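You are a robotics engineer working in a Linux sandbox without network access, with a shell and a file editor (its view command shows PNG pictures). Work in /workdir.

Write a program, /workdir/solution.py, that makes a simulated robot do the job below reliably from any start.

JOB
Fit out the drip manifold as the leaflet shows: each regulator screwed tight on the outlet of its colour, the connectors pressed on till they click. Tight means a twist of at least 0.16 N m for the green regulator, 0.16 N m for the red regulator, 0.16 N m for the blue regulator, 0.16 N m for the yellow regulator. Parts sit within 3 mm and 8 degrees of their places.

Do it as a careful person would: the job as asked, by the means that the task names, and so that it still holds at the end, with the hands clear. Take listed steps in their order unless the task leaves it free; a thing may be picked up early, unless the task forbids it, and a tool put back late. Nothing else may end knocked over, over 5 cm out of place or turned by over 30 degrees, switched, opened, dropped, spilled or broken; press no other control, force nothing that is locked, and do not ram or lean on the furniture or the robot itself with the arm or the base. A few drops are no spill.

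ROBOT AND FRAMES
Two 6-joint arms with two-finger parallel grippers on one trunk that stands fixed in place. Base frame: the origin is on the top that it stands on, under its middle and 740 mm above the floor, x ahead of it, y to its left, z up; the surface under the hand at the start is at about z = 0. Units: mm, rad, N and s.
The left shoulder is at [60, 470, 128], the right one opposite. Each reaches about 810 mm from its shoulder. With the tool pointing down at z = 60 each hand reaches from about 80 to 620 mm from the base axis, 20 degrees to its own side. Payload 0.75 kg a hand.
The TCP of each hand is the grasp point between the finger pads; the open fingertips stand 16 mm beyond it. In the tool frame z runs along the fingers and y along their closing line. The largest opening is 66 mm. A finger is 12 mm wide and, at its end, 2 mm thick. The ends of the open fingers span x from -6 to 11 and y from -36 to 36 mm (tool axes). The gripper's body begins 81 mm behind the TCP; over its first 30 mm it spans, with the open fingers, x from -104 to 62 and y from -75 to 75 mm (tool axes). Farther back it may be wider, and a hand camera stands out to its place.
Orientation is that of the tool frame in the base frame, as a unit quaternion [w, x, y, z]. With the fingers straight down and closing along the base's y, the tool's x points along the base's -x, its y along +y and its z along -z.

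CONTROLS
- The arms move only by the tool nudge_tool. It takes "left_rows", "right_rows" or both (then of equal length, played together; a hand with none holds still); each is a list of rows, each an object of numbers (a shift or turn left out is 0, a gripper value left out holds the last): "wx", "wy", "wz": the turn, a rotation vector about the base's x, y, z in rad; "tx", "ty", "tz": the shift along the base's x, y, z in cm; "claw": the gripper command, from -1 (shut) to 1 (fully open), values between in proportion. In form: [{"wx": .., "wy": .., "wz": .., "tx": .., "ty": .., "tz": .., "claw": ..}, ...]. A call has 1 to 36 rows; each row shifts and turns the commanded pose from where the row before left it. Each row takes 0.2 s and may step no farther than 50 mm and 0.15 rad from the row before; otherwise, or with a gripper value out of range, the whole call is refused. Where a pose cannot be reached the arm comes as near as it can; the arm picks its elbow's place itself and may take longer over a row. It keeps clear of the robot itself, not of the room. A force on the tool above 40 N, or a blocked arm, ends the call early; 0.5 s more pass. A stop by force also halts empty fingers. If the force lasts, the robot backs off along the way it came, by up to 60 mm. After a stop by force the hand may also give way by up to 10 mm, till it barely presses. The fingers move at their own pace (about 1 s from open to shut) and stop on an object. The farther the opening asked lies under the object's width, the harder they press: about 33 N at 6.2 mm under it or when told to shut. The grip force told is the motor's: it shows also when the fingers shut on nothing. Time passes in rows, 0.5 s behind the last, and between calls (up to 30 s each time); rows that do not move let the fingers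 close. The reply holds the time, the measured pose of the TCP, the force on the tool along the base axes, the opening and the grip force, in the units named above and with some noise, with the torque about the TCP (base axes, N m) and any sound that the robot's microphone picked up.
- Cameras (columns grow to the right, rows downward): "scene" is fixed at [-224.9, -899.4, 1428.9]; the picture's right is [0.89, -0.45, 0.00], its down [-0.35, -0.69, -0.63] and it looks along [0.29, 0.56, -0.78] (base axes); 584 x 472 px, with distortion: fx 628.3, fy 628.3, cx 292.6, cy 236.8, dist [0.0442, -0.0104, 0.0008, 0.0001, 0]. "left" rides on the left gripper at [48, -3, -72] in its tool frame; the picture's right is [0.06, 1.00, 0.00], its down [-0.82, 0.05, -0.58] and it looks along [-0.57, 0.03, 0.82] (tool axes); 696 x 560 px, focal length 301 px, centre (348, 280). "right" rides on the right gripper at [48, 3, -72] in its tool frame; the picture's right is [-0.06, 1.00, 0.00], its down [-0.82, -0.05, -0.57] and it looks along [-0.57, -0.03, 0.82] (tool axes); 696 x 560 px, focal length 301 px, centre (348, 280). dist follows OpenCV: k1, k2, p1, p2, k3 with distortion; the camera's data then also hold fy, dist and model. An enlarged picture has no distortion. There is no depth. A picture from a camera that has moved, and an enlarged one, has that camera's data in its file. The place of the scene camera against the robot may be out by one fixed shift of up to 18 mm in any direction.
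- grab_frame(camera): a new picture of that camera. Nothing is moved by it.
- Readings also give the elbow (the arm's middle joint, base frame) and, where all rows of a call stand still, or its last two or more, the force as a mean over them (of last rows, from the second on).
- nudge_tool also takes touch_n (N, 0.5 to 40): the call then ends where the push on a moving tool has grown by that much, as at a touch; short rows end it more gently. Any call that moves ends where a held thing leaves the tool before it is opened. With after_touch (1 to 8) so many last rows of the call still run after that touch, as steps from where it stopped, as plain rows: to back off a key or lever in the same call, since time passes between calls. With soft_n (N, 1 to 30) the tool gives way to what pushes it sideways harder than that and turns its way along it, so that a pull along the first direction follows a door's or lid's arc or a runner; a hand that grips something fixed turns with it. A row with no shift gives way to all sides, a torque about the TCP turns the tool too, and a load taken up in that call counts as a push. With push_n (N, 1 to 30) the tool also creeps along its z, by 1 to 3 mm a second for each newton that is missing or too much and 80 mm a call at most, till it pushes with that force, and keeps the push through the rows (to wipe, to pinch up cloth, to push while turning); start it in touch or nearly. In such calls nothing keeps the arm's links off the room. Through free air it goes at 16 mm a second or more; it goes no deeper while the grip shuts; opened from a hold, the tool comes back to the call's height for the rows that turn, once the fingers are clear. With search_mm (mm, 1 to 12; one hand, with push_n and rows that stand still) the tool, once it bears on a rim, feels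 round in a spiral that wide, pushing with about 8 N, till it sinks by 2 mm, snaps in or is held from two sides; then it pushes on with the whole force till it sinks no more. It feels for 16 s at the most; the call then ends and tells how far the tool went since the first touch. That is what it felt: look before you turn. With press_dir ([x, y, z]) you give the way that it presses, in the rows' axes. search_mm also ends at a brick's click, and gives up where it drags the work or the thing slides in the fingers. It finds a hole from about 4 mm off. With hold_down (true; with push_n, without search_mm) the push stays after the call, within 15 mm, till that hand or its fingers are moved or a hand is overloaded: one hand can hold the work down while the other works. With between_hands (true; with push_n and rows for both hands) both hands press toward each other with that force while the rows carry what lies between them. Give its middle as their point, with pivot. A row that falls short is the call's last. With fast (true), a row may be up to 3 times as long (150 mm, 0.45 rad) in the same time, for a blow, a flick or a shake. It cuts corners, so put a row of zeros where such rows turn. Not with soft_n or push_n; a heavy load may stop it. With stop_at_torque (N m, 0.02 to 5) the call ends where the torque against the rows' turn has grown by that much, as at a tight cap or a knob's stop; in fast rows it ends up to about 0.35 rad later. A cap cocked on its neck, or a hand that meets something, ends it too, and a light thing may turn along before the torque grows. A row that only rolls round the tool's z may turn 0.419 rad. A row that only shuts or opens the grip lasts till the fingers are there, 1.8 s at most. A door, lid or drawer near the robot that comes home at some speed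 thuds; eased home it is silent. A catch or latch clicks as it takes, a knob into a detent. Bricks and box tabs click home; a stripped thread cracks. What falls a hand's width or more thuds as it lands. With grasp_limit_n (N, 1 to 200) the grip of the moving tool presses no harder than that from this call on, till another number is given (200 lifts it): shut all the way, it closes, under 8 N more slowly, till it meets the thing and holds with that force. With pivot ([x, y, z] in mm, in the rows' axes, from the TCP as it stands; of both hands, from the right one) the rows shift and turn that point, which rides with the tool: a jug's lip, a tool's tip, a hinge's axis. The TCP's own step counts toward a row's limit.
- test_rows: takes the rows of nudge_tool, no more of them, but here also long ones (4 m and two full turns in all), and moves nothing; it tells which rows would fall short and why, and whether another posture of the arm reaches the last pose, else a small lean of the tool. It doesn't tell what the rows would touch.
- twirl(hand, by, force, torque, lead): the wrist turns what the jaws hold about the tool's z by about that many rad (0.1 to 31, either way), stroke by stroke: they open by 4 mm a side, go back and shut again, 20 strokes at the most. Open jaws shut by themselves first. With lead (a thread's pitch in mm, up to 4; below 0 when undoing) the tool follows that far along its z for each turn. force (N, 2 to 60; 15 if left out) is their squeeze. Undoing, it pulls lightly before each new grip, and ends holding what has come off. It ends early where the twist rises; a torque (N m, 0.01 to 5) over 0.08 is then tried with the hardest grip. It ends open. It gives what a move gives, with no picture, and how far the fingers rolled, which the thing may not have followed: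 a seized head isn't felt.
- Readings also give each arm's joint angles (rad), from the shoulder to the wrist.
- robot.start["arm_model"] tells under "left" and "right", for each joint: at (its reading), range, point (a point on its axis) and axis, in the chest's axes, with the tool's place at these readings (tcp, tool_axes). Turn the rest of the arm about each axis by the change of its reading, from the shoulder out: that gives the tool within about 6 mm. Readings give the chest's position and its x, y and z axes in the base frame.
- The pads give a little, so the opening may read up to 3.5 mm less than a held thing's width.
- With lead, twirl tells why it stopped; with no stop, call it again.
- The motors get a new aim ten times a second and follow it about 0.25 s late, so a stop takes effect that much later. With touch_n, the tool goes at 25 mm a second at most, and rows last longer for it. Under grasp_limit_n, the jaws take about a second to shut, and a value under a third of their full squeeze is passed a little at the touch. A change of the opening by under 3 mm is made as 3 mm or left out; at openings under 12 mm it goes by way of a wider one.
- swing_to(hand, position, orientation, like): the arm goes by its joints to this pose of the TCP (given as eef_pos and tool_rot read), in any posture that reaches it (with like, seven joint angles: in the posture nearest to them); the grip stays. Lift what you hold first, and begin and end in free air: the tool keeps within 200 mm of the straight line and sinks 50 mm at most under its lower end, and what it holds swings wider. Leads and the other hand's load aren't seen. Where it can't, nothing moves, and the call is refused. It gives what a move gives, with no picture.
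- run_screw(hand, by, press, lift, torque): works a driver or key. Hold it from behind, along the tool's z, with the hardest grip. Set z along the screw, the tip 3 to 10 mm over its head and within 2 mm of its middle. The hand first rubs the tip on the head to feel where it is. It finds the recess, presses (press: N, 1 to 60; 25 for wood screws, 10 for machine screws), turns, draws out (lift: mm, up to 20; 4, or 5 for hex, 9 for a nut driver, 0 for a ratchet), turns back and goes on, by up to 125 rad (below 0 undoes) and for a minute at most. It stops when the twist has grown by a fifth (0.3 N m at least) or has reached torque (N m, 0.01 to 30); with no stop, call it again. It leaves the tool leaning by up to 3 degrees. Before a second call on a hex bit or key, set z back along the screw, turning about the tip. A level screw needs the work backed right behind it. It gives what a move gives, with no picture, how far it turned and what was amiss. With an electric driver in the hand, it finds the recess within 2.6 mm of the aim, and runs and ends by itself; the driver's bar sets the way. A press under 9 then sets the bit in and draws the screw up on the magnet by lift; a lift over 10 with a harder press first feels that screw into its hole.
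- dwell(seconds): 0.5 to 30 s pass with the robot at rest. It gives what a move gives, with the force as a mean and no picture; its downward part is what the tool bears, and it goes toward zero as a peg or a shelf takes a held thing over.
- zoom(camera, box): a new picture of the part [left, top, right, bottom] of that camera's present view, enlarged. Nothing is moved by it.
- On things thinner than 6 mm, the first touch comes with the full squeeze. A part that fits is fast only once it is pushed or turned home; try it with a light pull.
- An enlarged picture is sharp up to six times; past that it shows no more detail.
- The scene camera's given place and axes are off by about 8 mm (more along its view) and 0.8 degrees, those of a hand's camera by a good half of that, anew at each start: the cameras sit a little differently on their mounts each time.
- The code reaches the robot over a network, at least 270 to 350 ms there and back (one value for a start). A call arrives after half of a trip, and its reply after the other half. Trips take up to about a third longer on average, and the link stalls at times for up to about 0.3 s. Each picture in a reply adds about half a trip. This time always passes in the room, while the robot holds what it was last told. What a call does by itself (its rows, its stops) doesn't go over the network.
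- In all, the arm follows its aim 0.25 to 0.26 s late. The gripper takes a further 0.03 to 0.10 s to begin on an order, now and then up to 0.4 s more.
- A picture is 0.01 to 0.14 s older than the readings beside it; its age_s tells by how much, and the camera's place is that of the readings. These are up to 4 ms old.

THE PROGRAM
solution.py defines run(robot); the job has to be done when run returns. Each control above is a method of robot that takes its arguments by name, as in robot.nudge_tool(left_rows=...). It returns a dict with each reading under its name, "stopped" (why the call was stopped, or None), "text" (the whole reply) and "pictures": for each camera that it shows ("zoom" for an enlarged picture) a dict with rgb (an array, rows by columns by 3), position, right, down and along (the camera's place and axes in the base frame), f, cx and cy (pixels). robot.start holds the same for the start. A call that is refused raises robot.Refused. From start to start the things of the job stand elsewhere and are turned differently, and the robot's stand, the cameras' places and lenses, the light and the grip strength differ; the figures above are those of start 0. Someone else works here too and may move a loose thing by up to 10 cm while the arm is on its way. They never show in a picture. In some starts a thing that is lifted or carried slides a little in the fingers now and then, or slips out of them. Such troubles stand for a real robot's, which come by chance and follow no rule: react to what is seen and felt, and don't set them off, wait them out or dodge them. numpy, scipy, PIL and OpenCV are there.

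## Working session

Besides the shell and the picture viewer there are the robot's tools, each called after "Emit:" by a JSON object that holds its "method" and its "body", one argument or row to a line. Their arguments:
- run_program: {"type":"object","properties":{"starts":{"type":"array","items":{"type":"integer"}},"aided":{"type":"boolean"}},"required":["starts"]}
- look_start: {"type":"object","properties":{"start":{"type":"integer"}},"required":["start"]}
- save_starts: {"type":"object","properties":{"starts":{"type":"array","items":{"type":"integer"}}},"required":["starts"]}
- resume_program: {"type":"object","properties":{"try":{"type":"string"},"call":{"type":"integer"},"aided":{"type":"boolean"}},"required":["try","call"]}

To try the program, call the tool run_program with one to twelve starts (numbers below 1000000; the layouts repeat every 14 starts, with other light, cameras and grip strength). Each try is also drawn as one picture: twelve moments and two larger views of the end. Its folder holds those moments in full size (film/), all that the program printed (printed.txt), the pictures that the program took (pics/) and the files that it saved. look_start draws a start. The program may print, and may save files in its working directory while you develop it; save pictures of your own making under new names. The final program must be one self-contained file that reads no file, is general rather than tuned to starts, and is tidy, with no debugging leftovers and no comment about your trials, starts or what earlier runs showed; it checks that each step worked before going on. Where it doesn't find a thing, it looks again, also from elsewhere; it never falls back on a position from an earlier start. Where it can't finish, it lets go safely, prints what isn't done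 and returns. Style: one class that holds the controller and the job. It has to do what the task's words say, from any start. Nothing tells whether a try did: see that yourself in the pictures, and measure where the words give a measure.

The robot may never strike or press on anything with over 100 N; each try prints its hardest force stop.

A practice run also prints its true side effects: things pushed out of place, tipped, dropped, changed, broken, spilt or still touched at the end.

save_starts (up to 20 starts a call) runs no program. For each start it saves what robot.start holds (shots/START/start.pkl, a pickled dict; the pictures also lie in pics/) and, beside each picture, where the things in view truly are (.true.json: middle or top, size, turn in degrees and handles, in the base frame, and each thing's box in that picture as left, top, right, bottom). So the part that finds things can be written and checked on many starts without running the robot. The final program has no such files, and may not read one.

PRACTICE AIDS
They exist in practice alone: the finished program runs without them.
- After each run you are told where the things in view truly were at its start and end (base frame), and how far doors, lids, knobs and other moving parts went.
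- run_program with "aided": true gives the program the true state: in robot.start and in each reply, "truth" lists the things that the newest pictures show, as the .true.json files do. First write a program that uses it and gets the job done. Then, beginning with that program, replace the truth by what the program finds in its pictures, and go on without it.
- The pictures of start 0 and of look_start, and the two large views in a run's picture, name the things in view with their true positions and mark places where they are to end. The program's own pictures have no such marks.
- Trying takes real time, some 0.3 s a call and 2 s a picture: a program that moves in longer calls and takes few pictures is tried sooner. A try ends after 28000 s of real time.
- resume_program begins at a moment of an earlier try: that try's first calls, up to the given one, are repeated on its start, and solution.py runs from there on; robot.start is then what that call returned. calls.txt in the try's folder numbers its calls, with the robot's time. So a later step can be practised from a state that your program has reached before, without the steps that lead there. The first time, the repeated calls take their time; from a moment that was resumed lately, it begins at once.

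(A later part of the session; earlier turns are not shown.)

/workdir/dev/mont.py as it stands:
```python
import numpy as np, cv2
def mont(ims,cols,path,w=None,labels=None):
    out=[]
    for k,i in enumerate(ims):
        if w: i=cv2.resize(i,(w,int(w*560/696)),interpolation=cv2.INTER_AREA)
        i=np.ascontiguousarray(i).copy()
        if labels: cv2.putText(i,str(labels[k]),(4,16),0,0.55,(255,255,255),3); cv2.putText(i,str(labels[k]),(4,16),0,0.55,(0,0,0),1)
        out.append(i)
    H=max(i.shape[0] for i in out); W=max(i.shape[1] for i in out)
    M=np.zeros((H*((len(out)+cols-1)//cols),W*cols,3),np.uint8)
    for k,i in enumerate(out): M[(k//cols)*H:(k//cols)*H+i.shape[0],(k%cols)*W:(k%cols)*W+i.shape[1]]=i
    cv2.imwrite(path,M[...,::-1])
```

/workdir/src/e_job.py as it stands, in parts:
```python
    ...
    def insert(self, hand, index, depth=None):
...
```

```bash
cd /workdir/runs/007_start0; cut -c1-190 printed.txt | grep -v ' try ' | head -230
```

```text
[1 2]     glide r [-102.3 -262.5  -19.1] -> [ 0.2 -1.4 -6.7] [-0.69  0.46  0.23] F [1.5, 0.5, 0.5] 
[2 4]     glide l [-92.1  -2.3   0.3] -> [-0.9  2.2  3.2] [-0.8  -0.34  0.11] F [3.0, -4.9, 2.0] 
[4 6]     glide l [-20.9  62.2 -46.8] -> [ 1.2 -0.8 -3.4] [ 0.73 -0.4  -0.13] F [1.7, -3.1, 1.4] 
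[6 9]     glide l [   1.2 -140.8  -23.4] -> [ 1.1 -4.7 -1.8] [-0.33  0.77  0.19] F [-1.4, 5.2, -1.8] 
[8 11]     glide l [-43.9  95.3  88.2] -> [-1.9  5.4  3.8] [-0.34  0.   -0.69] F [1.4, -3.0, 2.3] 
[10 14]     glide l [ 58.1 235.4 -76.2] -> [-0.1 -2.5 -6.6] [ 0.69 -0.34  0.34] F [2.1, -1.6, 1.9] 
[11 16]     glide r [  6.7 249.8  54.8] -> [-1.1  2.2  3.2] [ 0.34  0.23 -0.34] F [-0.4, -2.9, -1.8] 
[13 18]     glide r [-21.1 -57.8 -46.8] -> [-2.4 -3.5  1.6] [ 0.51 -0.71  0.24] F [1.5, 2.8, 1.2] 
[15 21]     glide r [ -2.4 136.5 -18.4] -> [ 2.5  3.6 -2.3] [ 0.34  0.88 -0.32] F [-1.5, -5.3, -2.2] 
[17 24]     glide r [-42.5 -96.4  87.7] -> [-0.5 -7.1  2.2] [0.   0.   0.57] F [1.0, 4.5, 2.6] 
[18 24]   fit left man0.90 man0.84 man0.86 man0.86 fin0.98 cpu 0.14
[18 24]   fit left man0.86 man0.86 man0.91 man0.86 fin0.98 cpu 0.13
[18 24]   fit left man0.81 man0.76 man0.90 man0.78 fin0.97 cpu 0.12
[18 24]   fit right man0.90 man0.81 man0.93 man0.93 fin0.98 cpu 0.14
[18 24]   fit right man0.95 man0.96 man0.96 man0.92 fin0.97 cpu 0.14
[18 24]   fit right man0.99 man0.77 man0.88 man0.92 fin0.98 cpu 0.12
[19 27]     glide r [  85.25 -124.57  -68.59] -> [-1.64  5.56 -4.14] [-0.43 -0.51 -0.28] F [0.8, 2.0, 0.5] 
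[20 27]   fit right man0.96 man0.90 fin0.99 cpu 0.12
[21 30]     glide r [ 91.83 -36.39 -16.72] -> [3.43 1.66 1.68] [ 0.4  -0.07 -0.68] F [-3.1, -2.1, -2.0] 
[22 30]   fit right col0.96 col0.87 con0.77 con0.72 con0.61 fin0.98 cpu 0.17
[23 32]     glide r [82.38 21.19  1.68] -> [-1.39 -0.53  2.24] [-0.27  0.12  0.78] F [-3.2, -1.0, -1.6] 
[24 32]   fit right col0.96 col0.90 con0.60 con0.64 fin0.97 cpu 0.15
[25 35]     glide r [-191.71 -110.97    2.23] -> [-2.32 -1.25 -5.81] [-0.55  0.64 -0.15] F [1.2, 1.3, 1.3] 
[26 37]     glide l [  20.49 -144.6     6.76] -> [ 2.44 -3.1   0.99] [-0.45  0.06  0.06] F [-1.9, 1.6, -1.0] 
[27 37]   fit left man0.88 man0.88 man0.95 fin0.97 cpu 0.11
[28 40]     glide l [ 97.87  39.66 -10.59] -> [0.48 0.92 1.13] [ 0.01 -0.    0.13] F [-2.3, 2.0, 0.1] 
[29 40]   fit left str0.79 str1.00 reg0.62 reg0.76 reg0.78 reg0.50 fin1.00 cpu 0.16
[30 42]     glide l [ 80.39 -19.75   0.53] -> [ 0.35  2.23 -0.2 ] [ 0.46 -0.31 -0.41] F [-3.6, 1.4, -1.5] 
[31 42]   fit left str1.00 str0.85 reg0.64 reg0.69 fin0.97 cpu 0.13
left [ -0.79   0.09  -0.04  -3.16   0.12   2.17   0.    -0.19 -13.06  -2.91  -0.39   0.06   0.14   0.48  -0.13  -0.03   0.07  -0.57   0.75  -3.13  -0.26   0.29  -0.07]
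right [ 0.62  0.22 -0.27  2.77 -4.28 -0.21 -0.01 -0.43 -3.83 -3.56 -0.48  0.51  0.15  0.26  0.11  0.1   0.03 -0.15 -4.61 -0.81  0.13  0.07 -0.23]
manifold [279.82  26.31   9.  ] [-0.    0.    0.03] ['green', 'red', 'blue', 'yellow']
strainer white True [370.63 244.91   8.99] 0.0
strainer white True [300.24 244.69   9.  ] 0.0
strainer white True [229.79 244.41   9.  ] 0.0
strainer white True [440.92 245.04   9.  ] 0.0
collar red True [ 441.   -240.43    9.  ] 0.0
collar red True [ 370.68 -240.52    8.99] 0.0
collar red True [ 300.36 -240.48    9.  ] 0.0
collar red True [ 230.11 -240.46    9.  ] 0.0
regulator green True [370.27 320.33   9.  ] 0.0
regulator red True [229.89 320.26   9.  ] 0.0
regulator blue True [440.44 320.38   8.99] 0.0
regulator yellow True [300.01 320.04   9.  ] 0.0
connector dark True [ 441.27 -305.86    8.98] 0.0
connector dark True [ 370.85 -305.78    9.  ] 0.0
connector dark True [ 300.24 -305.72    9.  ] 0.0
connector dark True [ 229.3  -305.36    9.  ] 0.0
[31 42] checkpoint survey
[32 45]     glide l [-125.08    5.94 -119.07] -> [-2.41 -0.52  1.27] [-1.18 -0.47  0.52] F [4.0, -1.8, 1.0] 
[33 46]     glide l [ -2.41  -0.52 -17.69] -> [ 0.35 -0.56 -3.35] [ 0.08  0.67 -0.06] F [3.0, -1.8, -0.5] 
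[34 46]   fit left str0.83 str0.85 reg0.79 reg0.82 reg0.80 fin0.97 cpu 0.18
[35 48]     glide l [  0.14   0.32 -21.71] -> [ 0.26 -0.03 -3.56] [ 0.22  0.57 -0.22] F [0.1, 0.2, 1.7] 
[36 50]     glide l [ 0.26 -0.03 -3.56] -> [ 0.26 -0.24  1.02] [ 0.2  -0.13 -0.04] F [-0.5, 0.1, 1.3] 
[37 50]   fit left str0.94 str0.98 reg0.70 reg0.45 fin1.00 cpu 0.12
[38 52]     glide l [  0.36  -0.17 -11.07] -> [-1.13  0.86 -1.35] [ 0.03 -0.18 -0.09] F [0.0, -0.3, 2.3] 
[39 53]     glide l [-1.13  0.86 -6.55] -> [ 0.89 -0.29 -0.02] [-0.09 -0.16 -0.13] F [0.7, 0.0, 1.7] 
[40 54]     glide l [ 0.89 -0.29 -0.02] -> [0.52 0.1  1.57] [ 0.21  0.25 -0.  ] F [0.0, 0.5, 1.2] 
[41 55]     glide l [0.52 0.1  1.57] -> [ 2.2  -1.13  1.86] [-0.28 -0.29  0.39] F [-2.7, 1.4, 0.1] 
[42 56]     glide l [ 2.2  -1.13  1.86] -> [0.17 0.04 0.75] [-0.14 -0.06 -0.03] F [-1.9, 2.3, 0.2] 
[43 58] gap 15.1 8.7 miss [0.01 0.13 0.46] ]
right_elbow: [-34.9, -517.9, 414.9]
left joints allow a turn about the tool's z of: [4.712, -1.396]
chest position: [0.1, -0.0, 127.9]
chest axes: [[1.0, 0.0, 0.0], [0.0, 1.0, 0.0], [0.0, 0.0, 1.0]]
[43 58] in hand before [ 2.89  0.06 36.54] [ -0.08   0.11 -57.3 ]
[44 60]     glide l [ 0.  0. 25.] -> [ 1.3  -1.37  6.53] [-0.41 -0.75 -0.19] F [0.2, -0.8, -2.3] 
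[45 60]   fit left str0.77 str0.92 reg0.31 cpu 0.12
[45 60] in hand after [ 1.84  0.17 36.64] [  2.67  -0.32 -57.24] gap 15.1
[46 62]     glide l [ 0.    0.   86.77] -> [-3.52  2.51  1.65] [ 0.07  0.06 -0.18] F [1.2, -0.8, -1.6] 
[47 65]     glide l [ -14.47 -206.62    1.65] -> [ 0.64 -2.93 -5.4 ] [ 0.63 -0.3  -0.15] F [-3.2, 4.9, -2.0] 
[48 65]   fit left str0.71 man0.97 man0.87 man0.94 cpu 0.14
[48 65] in hand [ 1.85  0.31 36.63] [  2.73  -0.61 -57.23] miss [  0.93  -2.69 -27.78]
[49 68]     glide l [  0.71  -2.97 -17.76] -> [-1.67  2.09 -2.76] [ 0.45 -0.37  0.19] F [-1.0, 1.2, 1.3] 
[50 69]     glide l [-1.67  2.09 -2.76] -> [-0.91  1.76 -0.76] [ 0.13 -0.    0.1 ] F [0.0, -0.8, 0.6] 
[51 70]     glide l [-0.91  1.76 -0.76] -> [ 0.87 -0.97  3.94] [-0.68 -0.34  0.15] F [0.1, -1.6, 1.6] 
[52 71]     glide l [ 0.87 -0.97  3.94] -> [ 0.17 -0.97  5.01] [-0.56 -0.11 -0.41] F [0.5, -0.3, -0.2] 
[53 72]     glide l [ 0.17 -0.97  5.01] -> [ 0.14 -0.79  4.61] [-0.56 -0.11 -0.08] F [0.5, 0.6, -2.5] 
[54 72]   fit left str0.61 man0.93 man0.92 man1.00 cpu 0.16
[54 72] in hand [ 1.83  0.31 36.71] [  2.75  -0.63 -57.23] miss [ 0.48 -1.35 -5.45]
[55 74]     glide l [ 0.44 -0.99 -2.44] -> [ 0.15  2.02 -2.67] [ 0.46  0.04 -0.05] F [2.2, -4.2, -0.1] 
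[56 75]     glide l [ 0.15  2.02 -2.67] -> [-0.12  0.8  -0.87] [ 0.23  0.03 -0.03] F [2.1, -3.2, 0.1] 
[57 76]     glide l [-0.12  0.8  -0.87] -> [ 0.    0.02 -0.38] [0.   0.03 0.1 ] F [2.7, -4.8, 0.2] 
[58 76]   fit left str0.60 man1.00 man0.89 man1.00 cpu 0.13
[58 76] lined up: miss [-0.25  0.1  -3.17]
[59 78]     glide l [-0.21  0.08 -4.  ] -> [ 0.07 -0.75  0.79] [0.04 0.05 0.03] F [2.0, -4.8, 0.7] 
[60 79]     glide l [ 0.07 -0.75 -4.  ] -> [-0.1  -0.43 -2.6 ] [0.39 0.27 0.04] F [2.3, -3.0, 1.2] 
[61 81]     glide l [-0.1  -0.43 -4.02] -> [-0.19 -0.32 -3.81] [ 0.27  0.27 -0.07] F [0.2, -0.3, 0.9] 
[62 82]     glide l [-0.19 -0.32 -4.02] -> [-0.3  -0.23 -3.72] [ 0.39  0.39 -0.07] F [1.6, -1.0, 3.2] 
[63 83]     glide l [-0.3  -0.23 -4.02] -> [-0.75 -0.63 -0.05] [-0.08  0.05 -0.03] F [-0.5, 0.7, 0.9] 
[64 84]     glide l [-0.75 -0.63 -4.  ] -> [-0.67  0.38 -0.37] [-0.07  0.04  0.1 ] F [0.7, 0.7, 2.3] 
[65 86]     glide l [-0.67  0.38 -4.  ] -> [-0.77  0.45 -0.  ] [-0.18 -0.2  -0.1 ] F [2.1, 0.9, 1.5] 
[66 87]     glide l [-0.77  0.45 -3.99] -> [-0.67  0.1  -0.09] [-0.06 -0.1   0.07] F [0.7, 0.0, 2.1] 
[67 88]     glide l [-0.67  0.1  -1.98] -> [-0.59  0.19 -0.48] [ 0.17  0.13 -0.03] F [2.6, -1.4, 10.9] 
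[67 88] inserted True [ 0.68 -0.3   1.97]
[69 91]     glide l [ 0.    0.   23.29] -> [ 3.51 -5.13 15.  ] [-1.88 -1.19 -0.44] F [0.3, 0.0, -1.1] 
[70 92]     glide l [ 3.51 -5.13 15.  ] -> [ 0.54 -0.36  3.1 ] [-0.72 -0.51  0.14] F [1.7, -1.2, -1.9] 
[71 92]   fit left str0.86 man1.00 man0.83 man1.00 fin1.00 cpu 0.10
[71 92] RESULT [-0.54 -1.06  1.72] [-0.02  0.01  1.  ] 0.8636364
[71 92] checkpoint strainer
[72 94]     glide l [ 0.    0.   12.94] -> [-0.8   1.56 -0.26] [ 0.23  0.24 -0.13] F [1.1, -0.8, -2.6] 
[73 96]     glide l [-52.47 318.54  78.65] -> [ -2.92   2.6  -16.18] [ 1.92  0.52 -0.01] F [2.7, -0.9, 0.3] 
[74 99]     glide r [  78.37  167.58 -121.12] -> [3.61 3.64 2.57] [ 1.33 -0.42 -0.26] F [-2.0, -3.0, -0.3] 
[75 100]     glide r [  3.61   3.64 -38.64] -> [-3.24 -5.54 -4.88] [-0.36  0.7   0.01] F [0.6, 0.8, 0.8] 
[76 100]   fit right col0.92 col0.96 con0.84 con0.88 con0.79 fin0.93 cpu 0.18
[77 102]     glide r [ -3.17  -5.7  -23.85] -> [-0.91  0.67  0.95] [-0.01  0.04 -0.08] F [0.7, 0.5, 1.1] 
[78 102]   fit right col0.91 col1.00 con0.46 con0.66 fin0.95 cpu 0.10
[79 104]     glide r [ -0.76   0.94 -11.19] -> [-0.3   1.3   0.05] [0.06 0.02 0.07] F [0.7, 0.9, 1.7] 
[80 106]     glide r [-0.3   1.3  -3.35] -> [-0.42  0.63 -0.22] [0.07 0.03 0.09] F [0.8, 0.4, 0.5] 
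[81 108] gap 18.0 5.6 miss [ 1.26 -0.75  0.74] 
right_elbow: [144.9, -384.9, 409.0]
right joints allow a turn about the tool's z of: [1.222, -4.887]
chest position: [0.1, -0.0, 127.9]
chest axes: [[1.0, 0.0, 0.0], [0.0, 1.0, 0.0], [0.0, 0.0, 1.0]]
[81 108] in hand before [ 1.73  0.71 18.25] [  0.45  -0.18 -57.3 ]
[82 110]     glide r [ 0.  0. 25.] -> [3.37 3.55 9.26] [ 0.72 -0.75 -0.13] F [0.3, 0.4, -2.9] 
[83 111]     glide r [3.37 3.55 9.26] -> [-0.27  0.11  1.25] [ 0.26 -0.18  0.38] F [-0.1, -0.5, -3.7] 
[84 111]   fit right col0.34 col0.97 con0.17 con0.58 cpu 0.09
[84 111] in hand after [ 1.73  0.71 18.25] [  0.45  -0.18 -57.3 ] gap 18.0
[85 114]     glide r [ 0.    0.   81.42] -> [-1.83 -1.31  0.14] [ 0.1   0.14 -0.05] F [0.0, 0.1, -2.2] 
[86 117]     glide r [-162.65  214.32    0.14] -> [-1.04  1.17 -4.23] [-0.23 -1.49  0.41] F [-0.3, -5.3, -1.4] 
[87 119]     glide r [ -1.04   1.17 -96.44] -> [-1.18 -2.05 -6.33] [-0.69  0.03 -0.49] F [0.2, 0.9, 1.3] 
[88 119]   fit right col0.30 cpu 0.05
[88 119] in hand [ 1.73  0.71 18.25] [  0.45  -0.18 -57.3 ] miss [ -1.14  -2.48 -28.04]
[89 122]     glide r [ -1.17  -2.21 -18.04] -> [-0.61  0.29  1.75] [-0.02 -0.07  0.19] F [-0.7, 0.4, 1.7] 
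[90 122]   fit right col0.38 cpu 0.07
[90 122] in hand [ 1.73  0.71 18.25] [  0.45  -0.18 -57.3 ] miss [-0.58  0.27 -8.25]
[91 123]     glide r [-0.61  0.29 -5.25] -> [-0.33 -0.03 -0.63] [-0.02 -0.06  0.22] F [0.4, 0.5, 1.6] 
[92 123]   fit right col0.33 cpu 0.05
[92 123] lined up: miss [-0.31 -0.05 -3.64]
[93 125]     glide r [-0.33 -0.03 -4.  ] -> [ 0.12 -0.64 -0.26] [ 0.09 -0.03 -0.02] F [0.7, 0.0, 2.9] 
[95 128]     glide r [ 0.    0.   23.39] -> [ 1.54  4.83 16.24] [ 1.84 -0.25 -0.12] F [0.2, 1.0, -2.8] 
[96 129]     glide r [ 1.54  4.83 16.24] -> [ 0.93  0.46 -0.03] [ 0.18  0.11 -0.15] F [0.9, 1.3, -2.1] 
[97 129]   fit right col0.98 fin0.99 cpu 0.05
[97 129] set down [144.82   0.26  -0.12] 0.975994
[98 132]     glide r [ 0.    0.   63.25] -> [-0.77 -3.53  1.17] [-0.06 -0.01  0.  ] F [-0.4, 0.6, -2.8] 
[99 134]     glide r [  83.13 -384.    117.57] -> [  1.4   -6.03 -16.49] [-1.85  1.35 -0.19] F [1.7, 0.2, 0.4] 
[100 137]     glide l [ -83.4  -377.66 -120.36] -> [ 1.99 -4.14  2.76] [-1.04  0.76  0.28] F [-1.2, 4.0, -0.7] 
[101 138]     glide l [  1.99  -4.14 -59.36] -> [-1.29  3.11 -3.63] [0.49 0.17 0.1 ] F [0.4, -0.2, 0.9] 
[102 138]   fit left str0.28 col0.94 man0.93 man0.90 man0.95 fin0.94 cpu 0.11
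[103 141]     glide l [ -0.79   2.19 -23.03] -> [-0.49  0.48  0.19] [ 0.14 -0.19 -0.29] F [-0.5, -0.2, 2.1] 
[104 141]   fit left col0.95 fin0.98 cpu 0.07
[105 142]     glide l [ -0.47   0.32 -11.61] -> [-0.19 -0.05 -0.98] [ 0.25 -0.16 -0.34] F [-0.4, 0.0, 0.6] 
[106 144]     glide l [-0.19 -0.05 -4.38] -> [-0.16 -0.7   2.07] [-0.28  0.05 -0.06] F [-0.1, 1.7, 1.0] 
[107 145]     glide l [-0.16 -0.7   2.07] -> [ 0.03 -1.    2.18] [-0.39  0.03 -0.07] F [-0.3, 3.1, -0.2] 
[108 146]     glide l [ 0.03 -1.    2.18] -> [ 0.32 -1.21  2.39] [-0.52 -0.01  0.4 ] F [-0.2, 2.9, -0.6] 
[109 147]     glide l [ 0.32 -1.21  2.39] -> [ 0.13 -0.51  1.89] [-0.4   0.02  0.26] F [0.2, -0.2, -0.5] 
[110 148]     glide l [ 0.13 -0.51  1.89] -> [ 0.13 -0.31  1.79] [-0.28  0.06 -0.07] F [-0.1, -0.7, -0.4] 
[111 151] gap 17.6 5.5 miss [ 0.16 -0.05  1.5 ] ]
right_elbow: [-37.1, -522.0, 412.9]
left joints allow a turn about the tool's z of: [4.887, -1.222]
chest position: [0.1, -0.0, 127.9]
chest axes: [[1.0, 0.0, 0.0], [0.0, 1.0, 0.0], [0.0, 0.0, 1.0]]
[111 151] in hand before [ 2.89 -0.11 17.5 ] [ -0.04   0.14 -57.3 ]
[112 152]     glide l [ 0.  0. 25.] -> [ 0.44 -1.44  9.68] [-0.79 -0.13 -0.04] F [0.7, -1.1, -3.1] 
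[113 153]     glide l [ 0.44 -1.44  9.68] -> [0.52 1.07 0.4 ] [ 0.16 -0.12 -0.07] F [0.4, -1.2, -3.0] 
[114 153]   fit left col0.33 cpu 0.05
[114 153] in hand after [ 2.89 -0.11 17.5 ] [ -0.04   0.14 -57.3 ] gap 18.0
[115 156]     glide l [  0.     0.   100.52] -> [-1.49  3.9  -0.1 ] [0.13 0.04 0.02] F [0.2, -1.0, -2.4] 
[116 158]     glide l [134.08  71.13  -0.1 ] -> [-0.17  0.42 -5.61] [ 0.66 -1.62 -0.56] F [1.7, -2.9, -0.7] 
[117 158]   fit left str0.88 col0.35 man0.95 man0.89 man0.94 cpu 0.12
[117 158] in hand [ 2.89 -0.11 17.5 ] [ -0.04   0.14 -57.3 ] miss [ -0.03   0.73 -28.48]
[118 161]     glide l [ -0.49   0.5  -18.4 ] -> [ 0.25 -0.85 -2.98] [ 0.31 -0.6   0.35] F [2.4, -4.9, -0.4] 
[119 162]     glide l [ 0.25 -0.85 -2.98] -> [ 0.16 -0.38 -2.34] [-0.12  0.32  0.35] F [1.8, -3.3, 1.0] 
[120 163]     glide l [ 0.16 -0.38 -2.34] -> [ 0.65 -0.07 -2.31] [0.   0.1  0.24] F [1.3, -1.2, 0.5] 
[121 164]     glide l [ 0.65 -0.07 -2.31] -> [-0.05  1.03 -2.11] [0.35 0.32 0.14] F [0.5, -1.7, 1.9] 
[122 165]     glide l [-0.05  1.03 -2.11] -> [ 0.26  0.33 -1.22] [ 0.24  0.33 -0.08] F [0.8, -0.8, 0.8] 
[123 165]   fit left str0.72 col0.38 man1.00 man0.89 man1.00 cpu 0.11
[123 165] in hand [ 2.89 -0.11 17.5 ] [ -0.04   0.14 -57.3 ] miss [  0.19   0.26 -11.31]
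[124 167]     glide l [ 0.28  0.19 -8.32] -> [-0.49  0.79 -1.84] [ 0.32  0.42 -0.21] F [-0.1, -0.2, 2.5] 
[125 168]     glide l [-0.49  0.79 -1.84] -> [ 0.29 -0.86  2.78] [-0.16 -0.61 -0.31] F [-2.5, 3.6, -1.0] 
[126 169]     glide l [ 0.29 -0.86  2.78] -> [-1.31 -1.66  2.78] [-0.5  -0.27 -0.2 ] F [-1.1, 1.8, -0.1] 
[127 170]     glide l [-1.31 -1.66  2.78] -> [-0.34  0.2   2.1 ] [-0.27 -0.05  0.15] F [0.3, -0.7, -0.3] 
[128 171]     glide l [-0.34  0.2   2.1 ] -> [0.54 1.03 2.07] [-0.15 -0.04  0.26] F [1.7, -1.4, -0.2] 
[129 171]   fit left str0.49 col0.47 man1.00 man0.94 man1.00 cpu 0.10
[129 171] lined up: miss [ 3.49  1.18 -0.85]
[130 173]     glide l [ 3.08  1.15 -3.87] -> [-0.21  1.16 -1.02] [ 0.32 -0.31 -0.02] F [2.8, -4.5, 3.7] 
[131 174]     glide l [-0.21  1.16 -3.97] -> [ 0.59  1.03 -2.86] [0.44 0.02 0.24] F [1.0, -4.3, 5.1] 
[132 176]     glide l [ 0.59  1.03 -4.  ] -> [ 0.8   0.42 -2.46] [ 0.14  0.62 -0.2 ] F [0.5, -2.4, 2.6] 
[133 178]     glide l [ 0.8   0.42 -4.06] -> [ 0.63 -1.16 -2.41] [0.   0.14 0.03] F [-1.9, 1.4, 0.4] 
[134 179]     glide l [ 0.63 -1.16 -4.01] -> [ 0.82 -0.86 -0.09] [-0.23 -0.09  0.04] F [-0.3, 1.1, 2.0] 
[135 180]     glide l [ 0.82 -0.86 -1.15] -> [ 0.84 -0.53 -0.04] [-0.35 -0.08  0.05] F [-4.5, 6.1, 2.8] 
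[135 180] inserted True [-0.87  0.65 21.55]
[137 183]     glide l [ 0.    0.   24.89] -> [ 1.1  -2.27 11.07] [-1.41 -0.75 -0.09] F [-0.6, -0.3, -2.3] 
[138 184]     glide l [ 1.1  -2.27 11.07] -> [-0.56  0.07  2.35] [-0.49 -0.18 -0.01] F [1.1, -0.8, -2.6] 
[139 184]   fit left str0.45 col0.87 man1.00 man0.96 man1.00 fin1.00 cpu 0.12
[139 184] RESULT [ 0.82  0.55 22.42] [0.01 0.01 1.  ] 0.87391895
[139 184] checkpoint collar
[140 186]     glide l [ 0.    0.   13.38] -> [-0.47  1.16  0.68] [ 0.22  0.13 -0.12] F [0.1, -0.7, -1.4] 
[141 188]     glide l [-65.43 280.16   0.68] -> [ -3.4    2.06 -15.09] [ 1.51  0.64 -0.11] F [1.5, -1.5, -0.4] 
[142 189]     glide l [ -3.4    2.06 -38.54] -> [ 2.82 -0.68 -4.81] [0.7  0.28 0.13] F [0.2, 0.2, 1.9] 
[143 189]   fit left str0.59 str0.69 str0.75 reg0.79 reg0.68 reg0.91 reg0.74 man1.00 fin1.00 cpu 0.20
[144 192]     glide l [  2.97  -0.88 -23.78] -> [ 0.49 -0.79 -0.23] [0.2  0.19 0.1 ] F [0.4, -0.2, 1.6] 
[145 192]   fit left str0.77 reg0.80 reg0.63 fin1.00 cpu 0.14
[146 194]     glide l [  0.65  -0.74 -12.14] -> [-0.47 -0.26  0.12] [-0.42 -0.16 -0.31] F [0.4, 0.3, 1.8] 
[147 195]     glide l [ -0.47  -0.26 -11.88] -> [-0.31 -0.27  0.08] [-0.03 -0.13  0.53] F [-0.9, 0.5, 2.1] 
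[148 196]     glide l [ -0.31  -0.27 -11.92] -> [-0.02 -0.43 -0.1 ] [-0.07 -0.17 -0.14] F [-1.2, -0.5, 2.1] 
[149 198]     glide l [ -0.02  -0.43 -13.6 ] -> [-0.25 -0.41 -0.4 ] [0.14 0.1  0.02] F [-0.9, -0.1, 2.1] 
[150 200] gap 35.6 23.2 miss [ 0.1  -0.19  1.02] ]
right_elbow: [-37.9, -522.1, 413.1]
left joints allow a turn about the tool's z of: [3.491, -2.443]
chest position: [0.1, -0.0, 127.9]
chest axes: [[1.0, 0.0, 0.0], [0.0, 1.0, 0.0], [0.0, 0.0, 1.0]]
[150 200] in hand before [-0.11 -0.2  39.99] [ -0.08  -0.27 -57.3 ]
[151 201]     glide l [ 0.  0. 25.] -> [ 3.53 -1.45  5.65] [-0.83 -1.   -0.36] F [0.3, -0.6, -2.9] 
[152 201]   fit left reg0.75 reg0.70 cpu 0.11
[152 201] in hand after [ 0.29  0.27 39.96] [ -0.02  -0.32 -57.3 ] gap 35.6
[152 201] checkpoint picked
[153 204]     glide l [ 0.    0.   97.36] -> [-1.99  1.19  0.97] [-0.02  0.01  0.26] F [-0.4, -0.1, -3.2] 
[154 206]     glide l [  59.41 -279.36    0.97] -> [ 0.46 -1.96  0.97] [0.32 0.59 0.06] F [-2.3, 4.9, -1.8] 
[155 206]   fit left col0.73 reg0.77 man0.96 man0.89 man0.95 cpu 0.14
[155 206] in hand [ 0.42  0.29 40.  ] [ -0.19  -0.34 -57.3 ] miss [  0.09  -1.58 -21.17]
[156 209]     glide l [  0.12  -1.89 -11.17] -> [-2.26  2.1  -4.34] [ 0.11  0.39 -0.  ] F [-0.2, 2.2, 0.7] 
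[157 210]     glide l [-2.26  2.1  -4.34] -> [-0.81 -0.19  3.17] [-0.47  0.04  0.06] F [-0.1, -0.4, -1.1] 
[158 211]     glide l [-0.81 -0.19  3.17] -> [-0.31 -0.19  3.19] [-0.36 -0.07  0.06] F [0.7, -1.2, -1.8] 
[159 212]     glide l [-0.31 -0.19  3.19] -> [ 0.5  -0.97  2.9 ] [-0.59 -0.3   0.17] F [0.4, 0.5, -1.9] 
[160 213]     glide l [ 0.5  -0.97  2.9 ] -> [0.69 0.24 2.95] [-0.35 -0.41 -0.17] F [1.2, -2.0, -1.1] 
[161 213]   fit left reg0.80 man0.94 man0.98 man0.95 cpu 0.10
[161 213] in hand [ 0.43  0.26 39.98] [ -0.16  -0.31 -57.3 ] miss [ 0.89 -0.09 -7.09]
[162 215]     glide l [ 0.73  0.17 -4.09] -> [ 0.06  1.6  -0.78] [ 0.31  0.1  -0.24] F [2.6, -5.4, -0.5] 
[163 216]     glide l [ 0.06  1.6  -0.78] -> [0.61 0.19 1.1 ] [ 0.19  0.09 -0.09] F [2.1, -6.3, 0.5] 
[164 217]     glide l [0.61 0.19 1.1 ] -> [ 0.98 -0.73 -0.41] [-0.05 -0.03  0.33] F [0.1, 1.2, -2.3] 
[165 218]     glide l [ 0.98 -0.73 -0.41] -> [-0.39 -0.27 -3.18] [ 0.29 -0.02 -0.02] F [-1.4, 2.0, -2.3] 
[166 219]     glide l [-0.39 -0.27 -3.18] -> [-1.22  0.81 -4.09] [ 0.52  0.09 -0.03] F [0.5, -1.7, -0.1] 
[167 219]   fit left col0.41 reg0.77 man0.94 man0.87 man0.97 cpu 0.15
[167 219] lined up: miss [-1.23  1.16 -7.06]
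[168 221]     glide l [-1.2   0.83 -4.  ] -> [-0.51  0.8  -2.55] [ 0.25  0.39 -0.03] F [0.6, -0.8, 1.1] 
[169 222]     glide l [-0.51  0.8  -4.  ] -> [ 0.2  -0.6  -0.01] [-0.1   0.16 -0.  ] F [0.9, -1.4, 1.1] 
[170 224]     glide l [ 0.2 -0.6 -4. ] -> [ 0.24 -0.58 -1.6 ] [0.02 0.27 0.03] F [1.0, -1.5, 0.5] 
[171 225]     glide l [ 0.24 -0.58 -4.  ] -> [ 0.55 -0.02  0.08] [ 0.24 -0.09  0.07] F [-1.2, 2.1, -0.3] 
```

```bash
cd /workdir/runs/007_start0; cat > /workdir/dev/mm.py <<'EOF'
import sys,cv2,glob,os
sys.path.insert(0,'/workdir/dev')
from mont import mont
# usage: mm.py rundir cols width n1 n2 ...   (n -> overlay, pN -> plain picture)
d=sys.argv[1]; cols=int(sys.argv[2]); w=int(sys.argv[3]); ims=[]
for a in sys.argv[4:]:
    if a[0]=='p': f=[g for g in glob.glob(d+'/pics/*.png') if int(os.path.basename(g).split('_')[0])==int(a[1:])][0]
    else: f=d+'/ov/%04d.jpg'%int(a)
    ims.append(cv2.imread(f)[...,::-1])
mont(ims,cols,'/workdir/pics/a.png',w,sys.argv[4:])
EOF
python3 /workdir/dev/mm.py . 3 520 45 58 71 84 114 129 139 152 167
```

```text
(no output)
```

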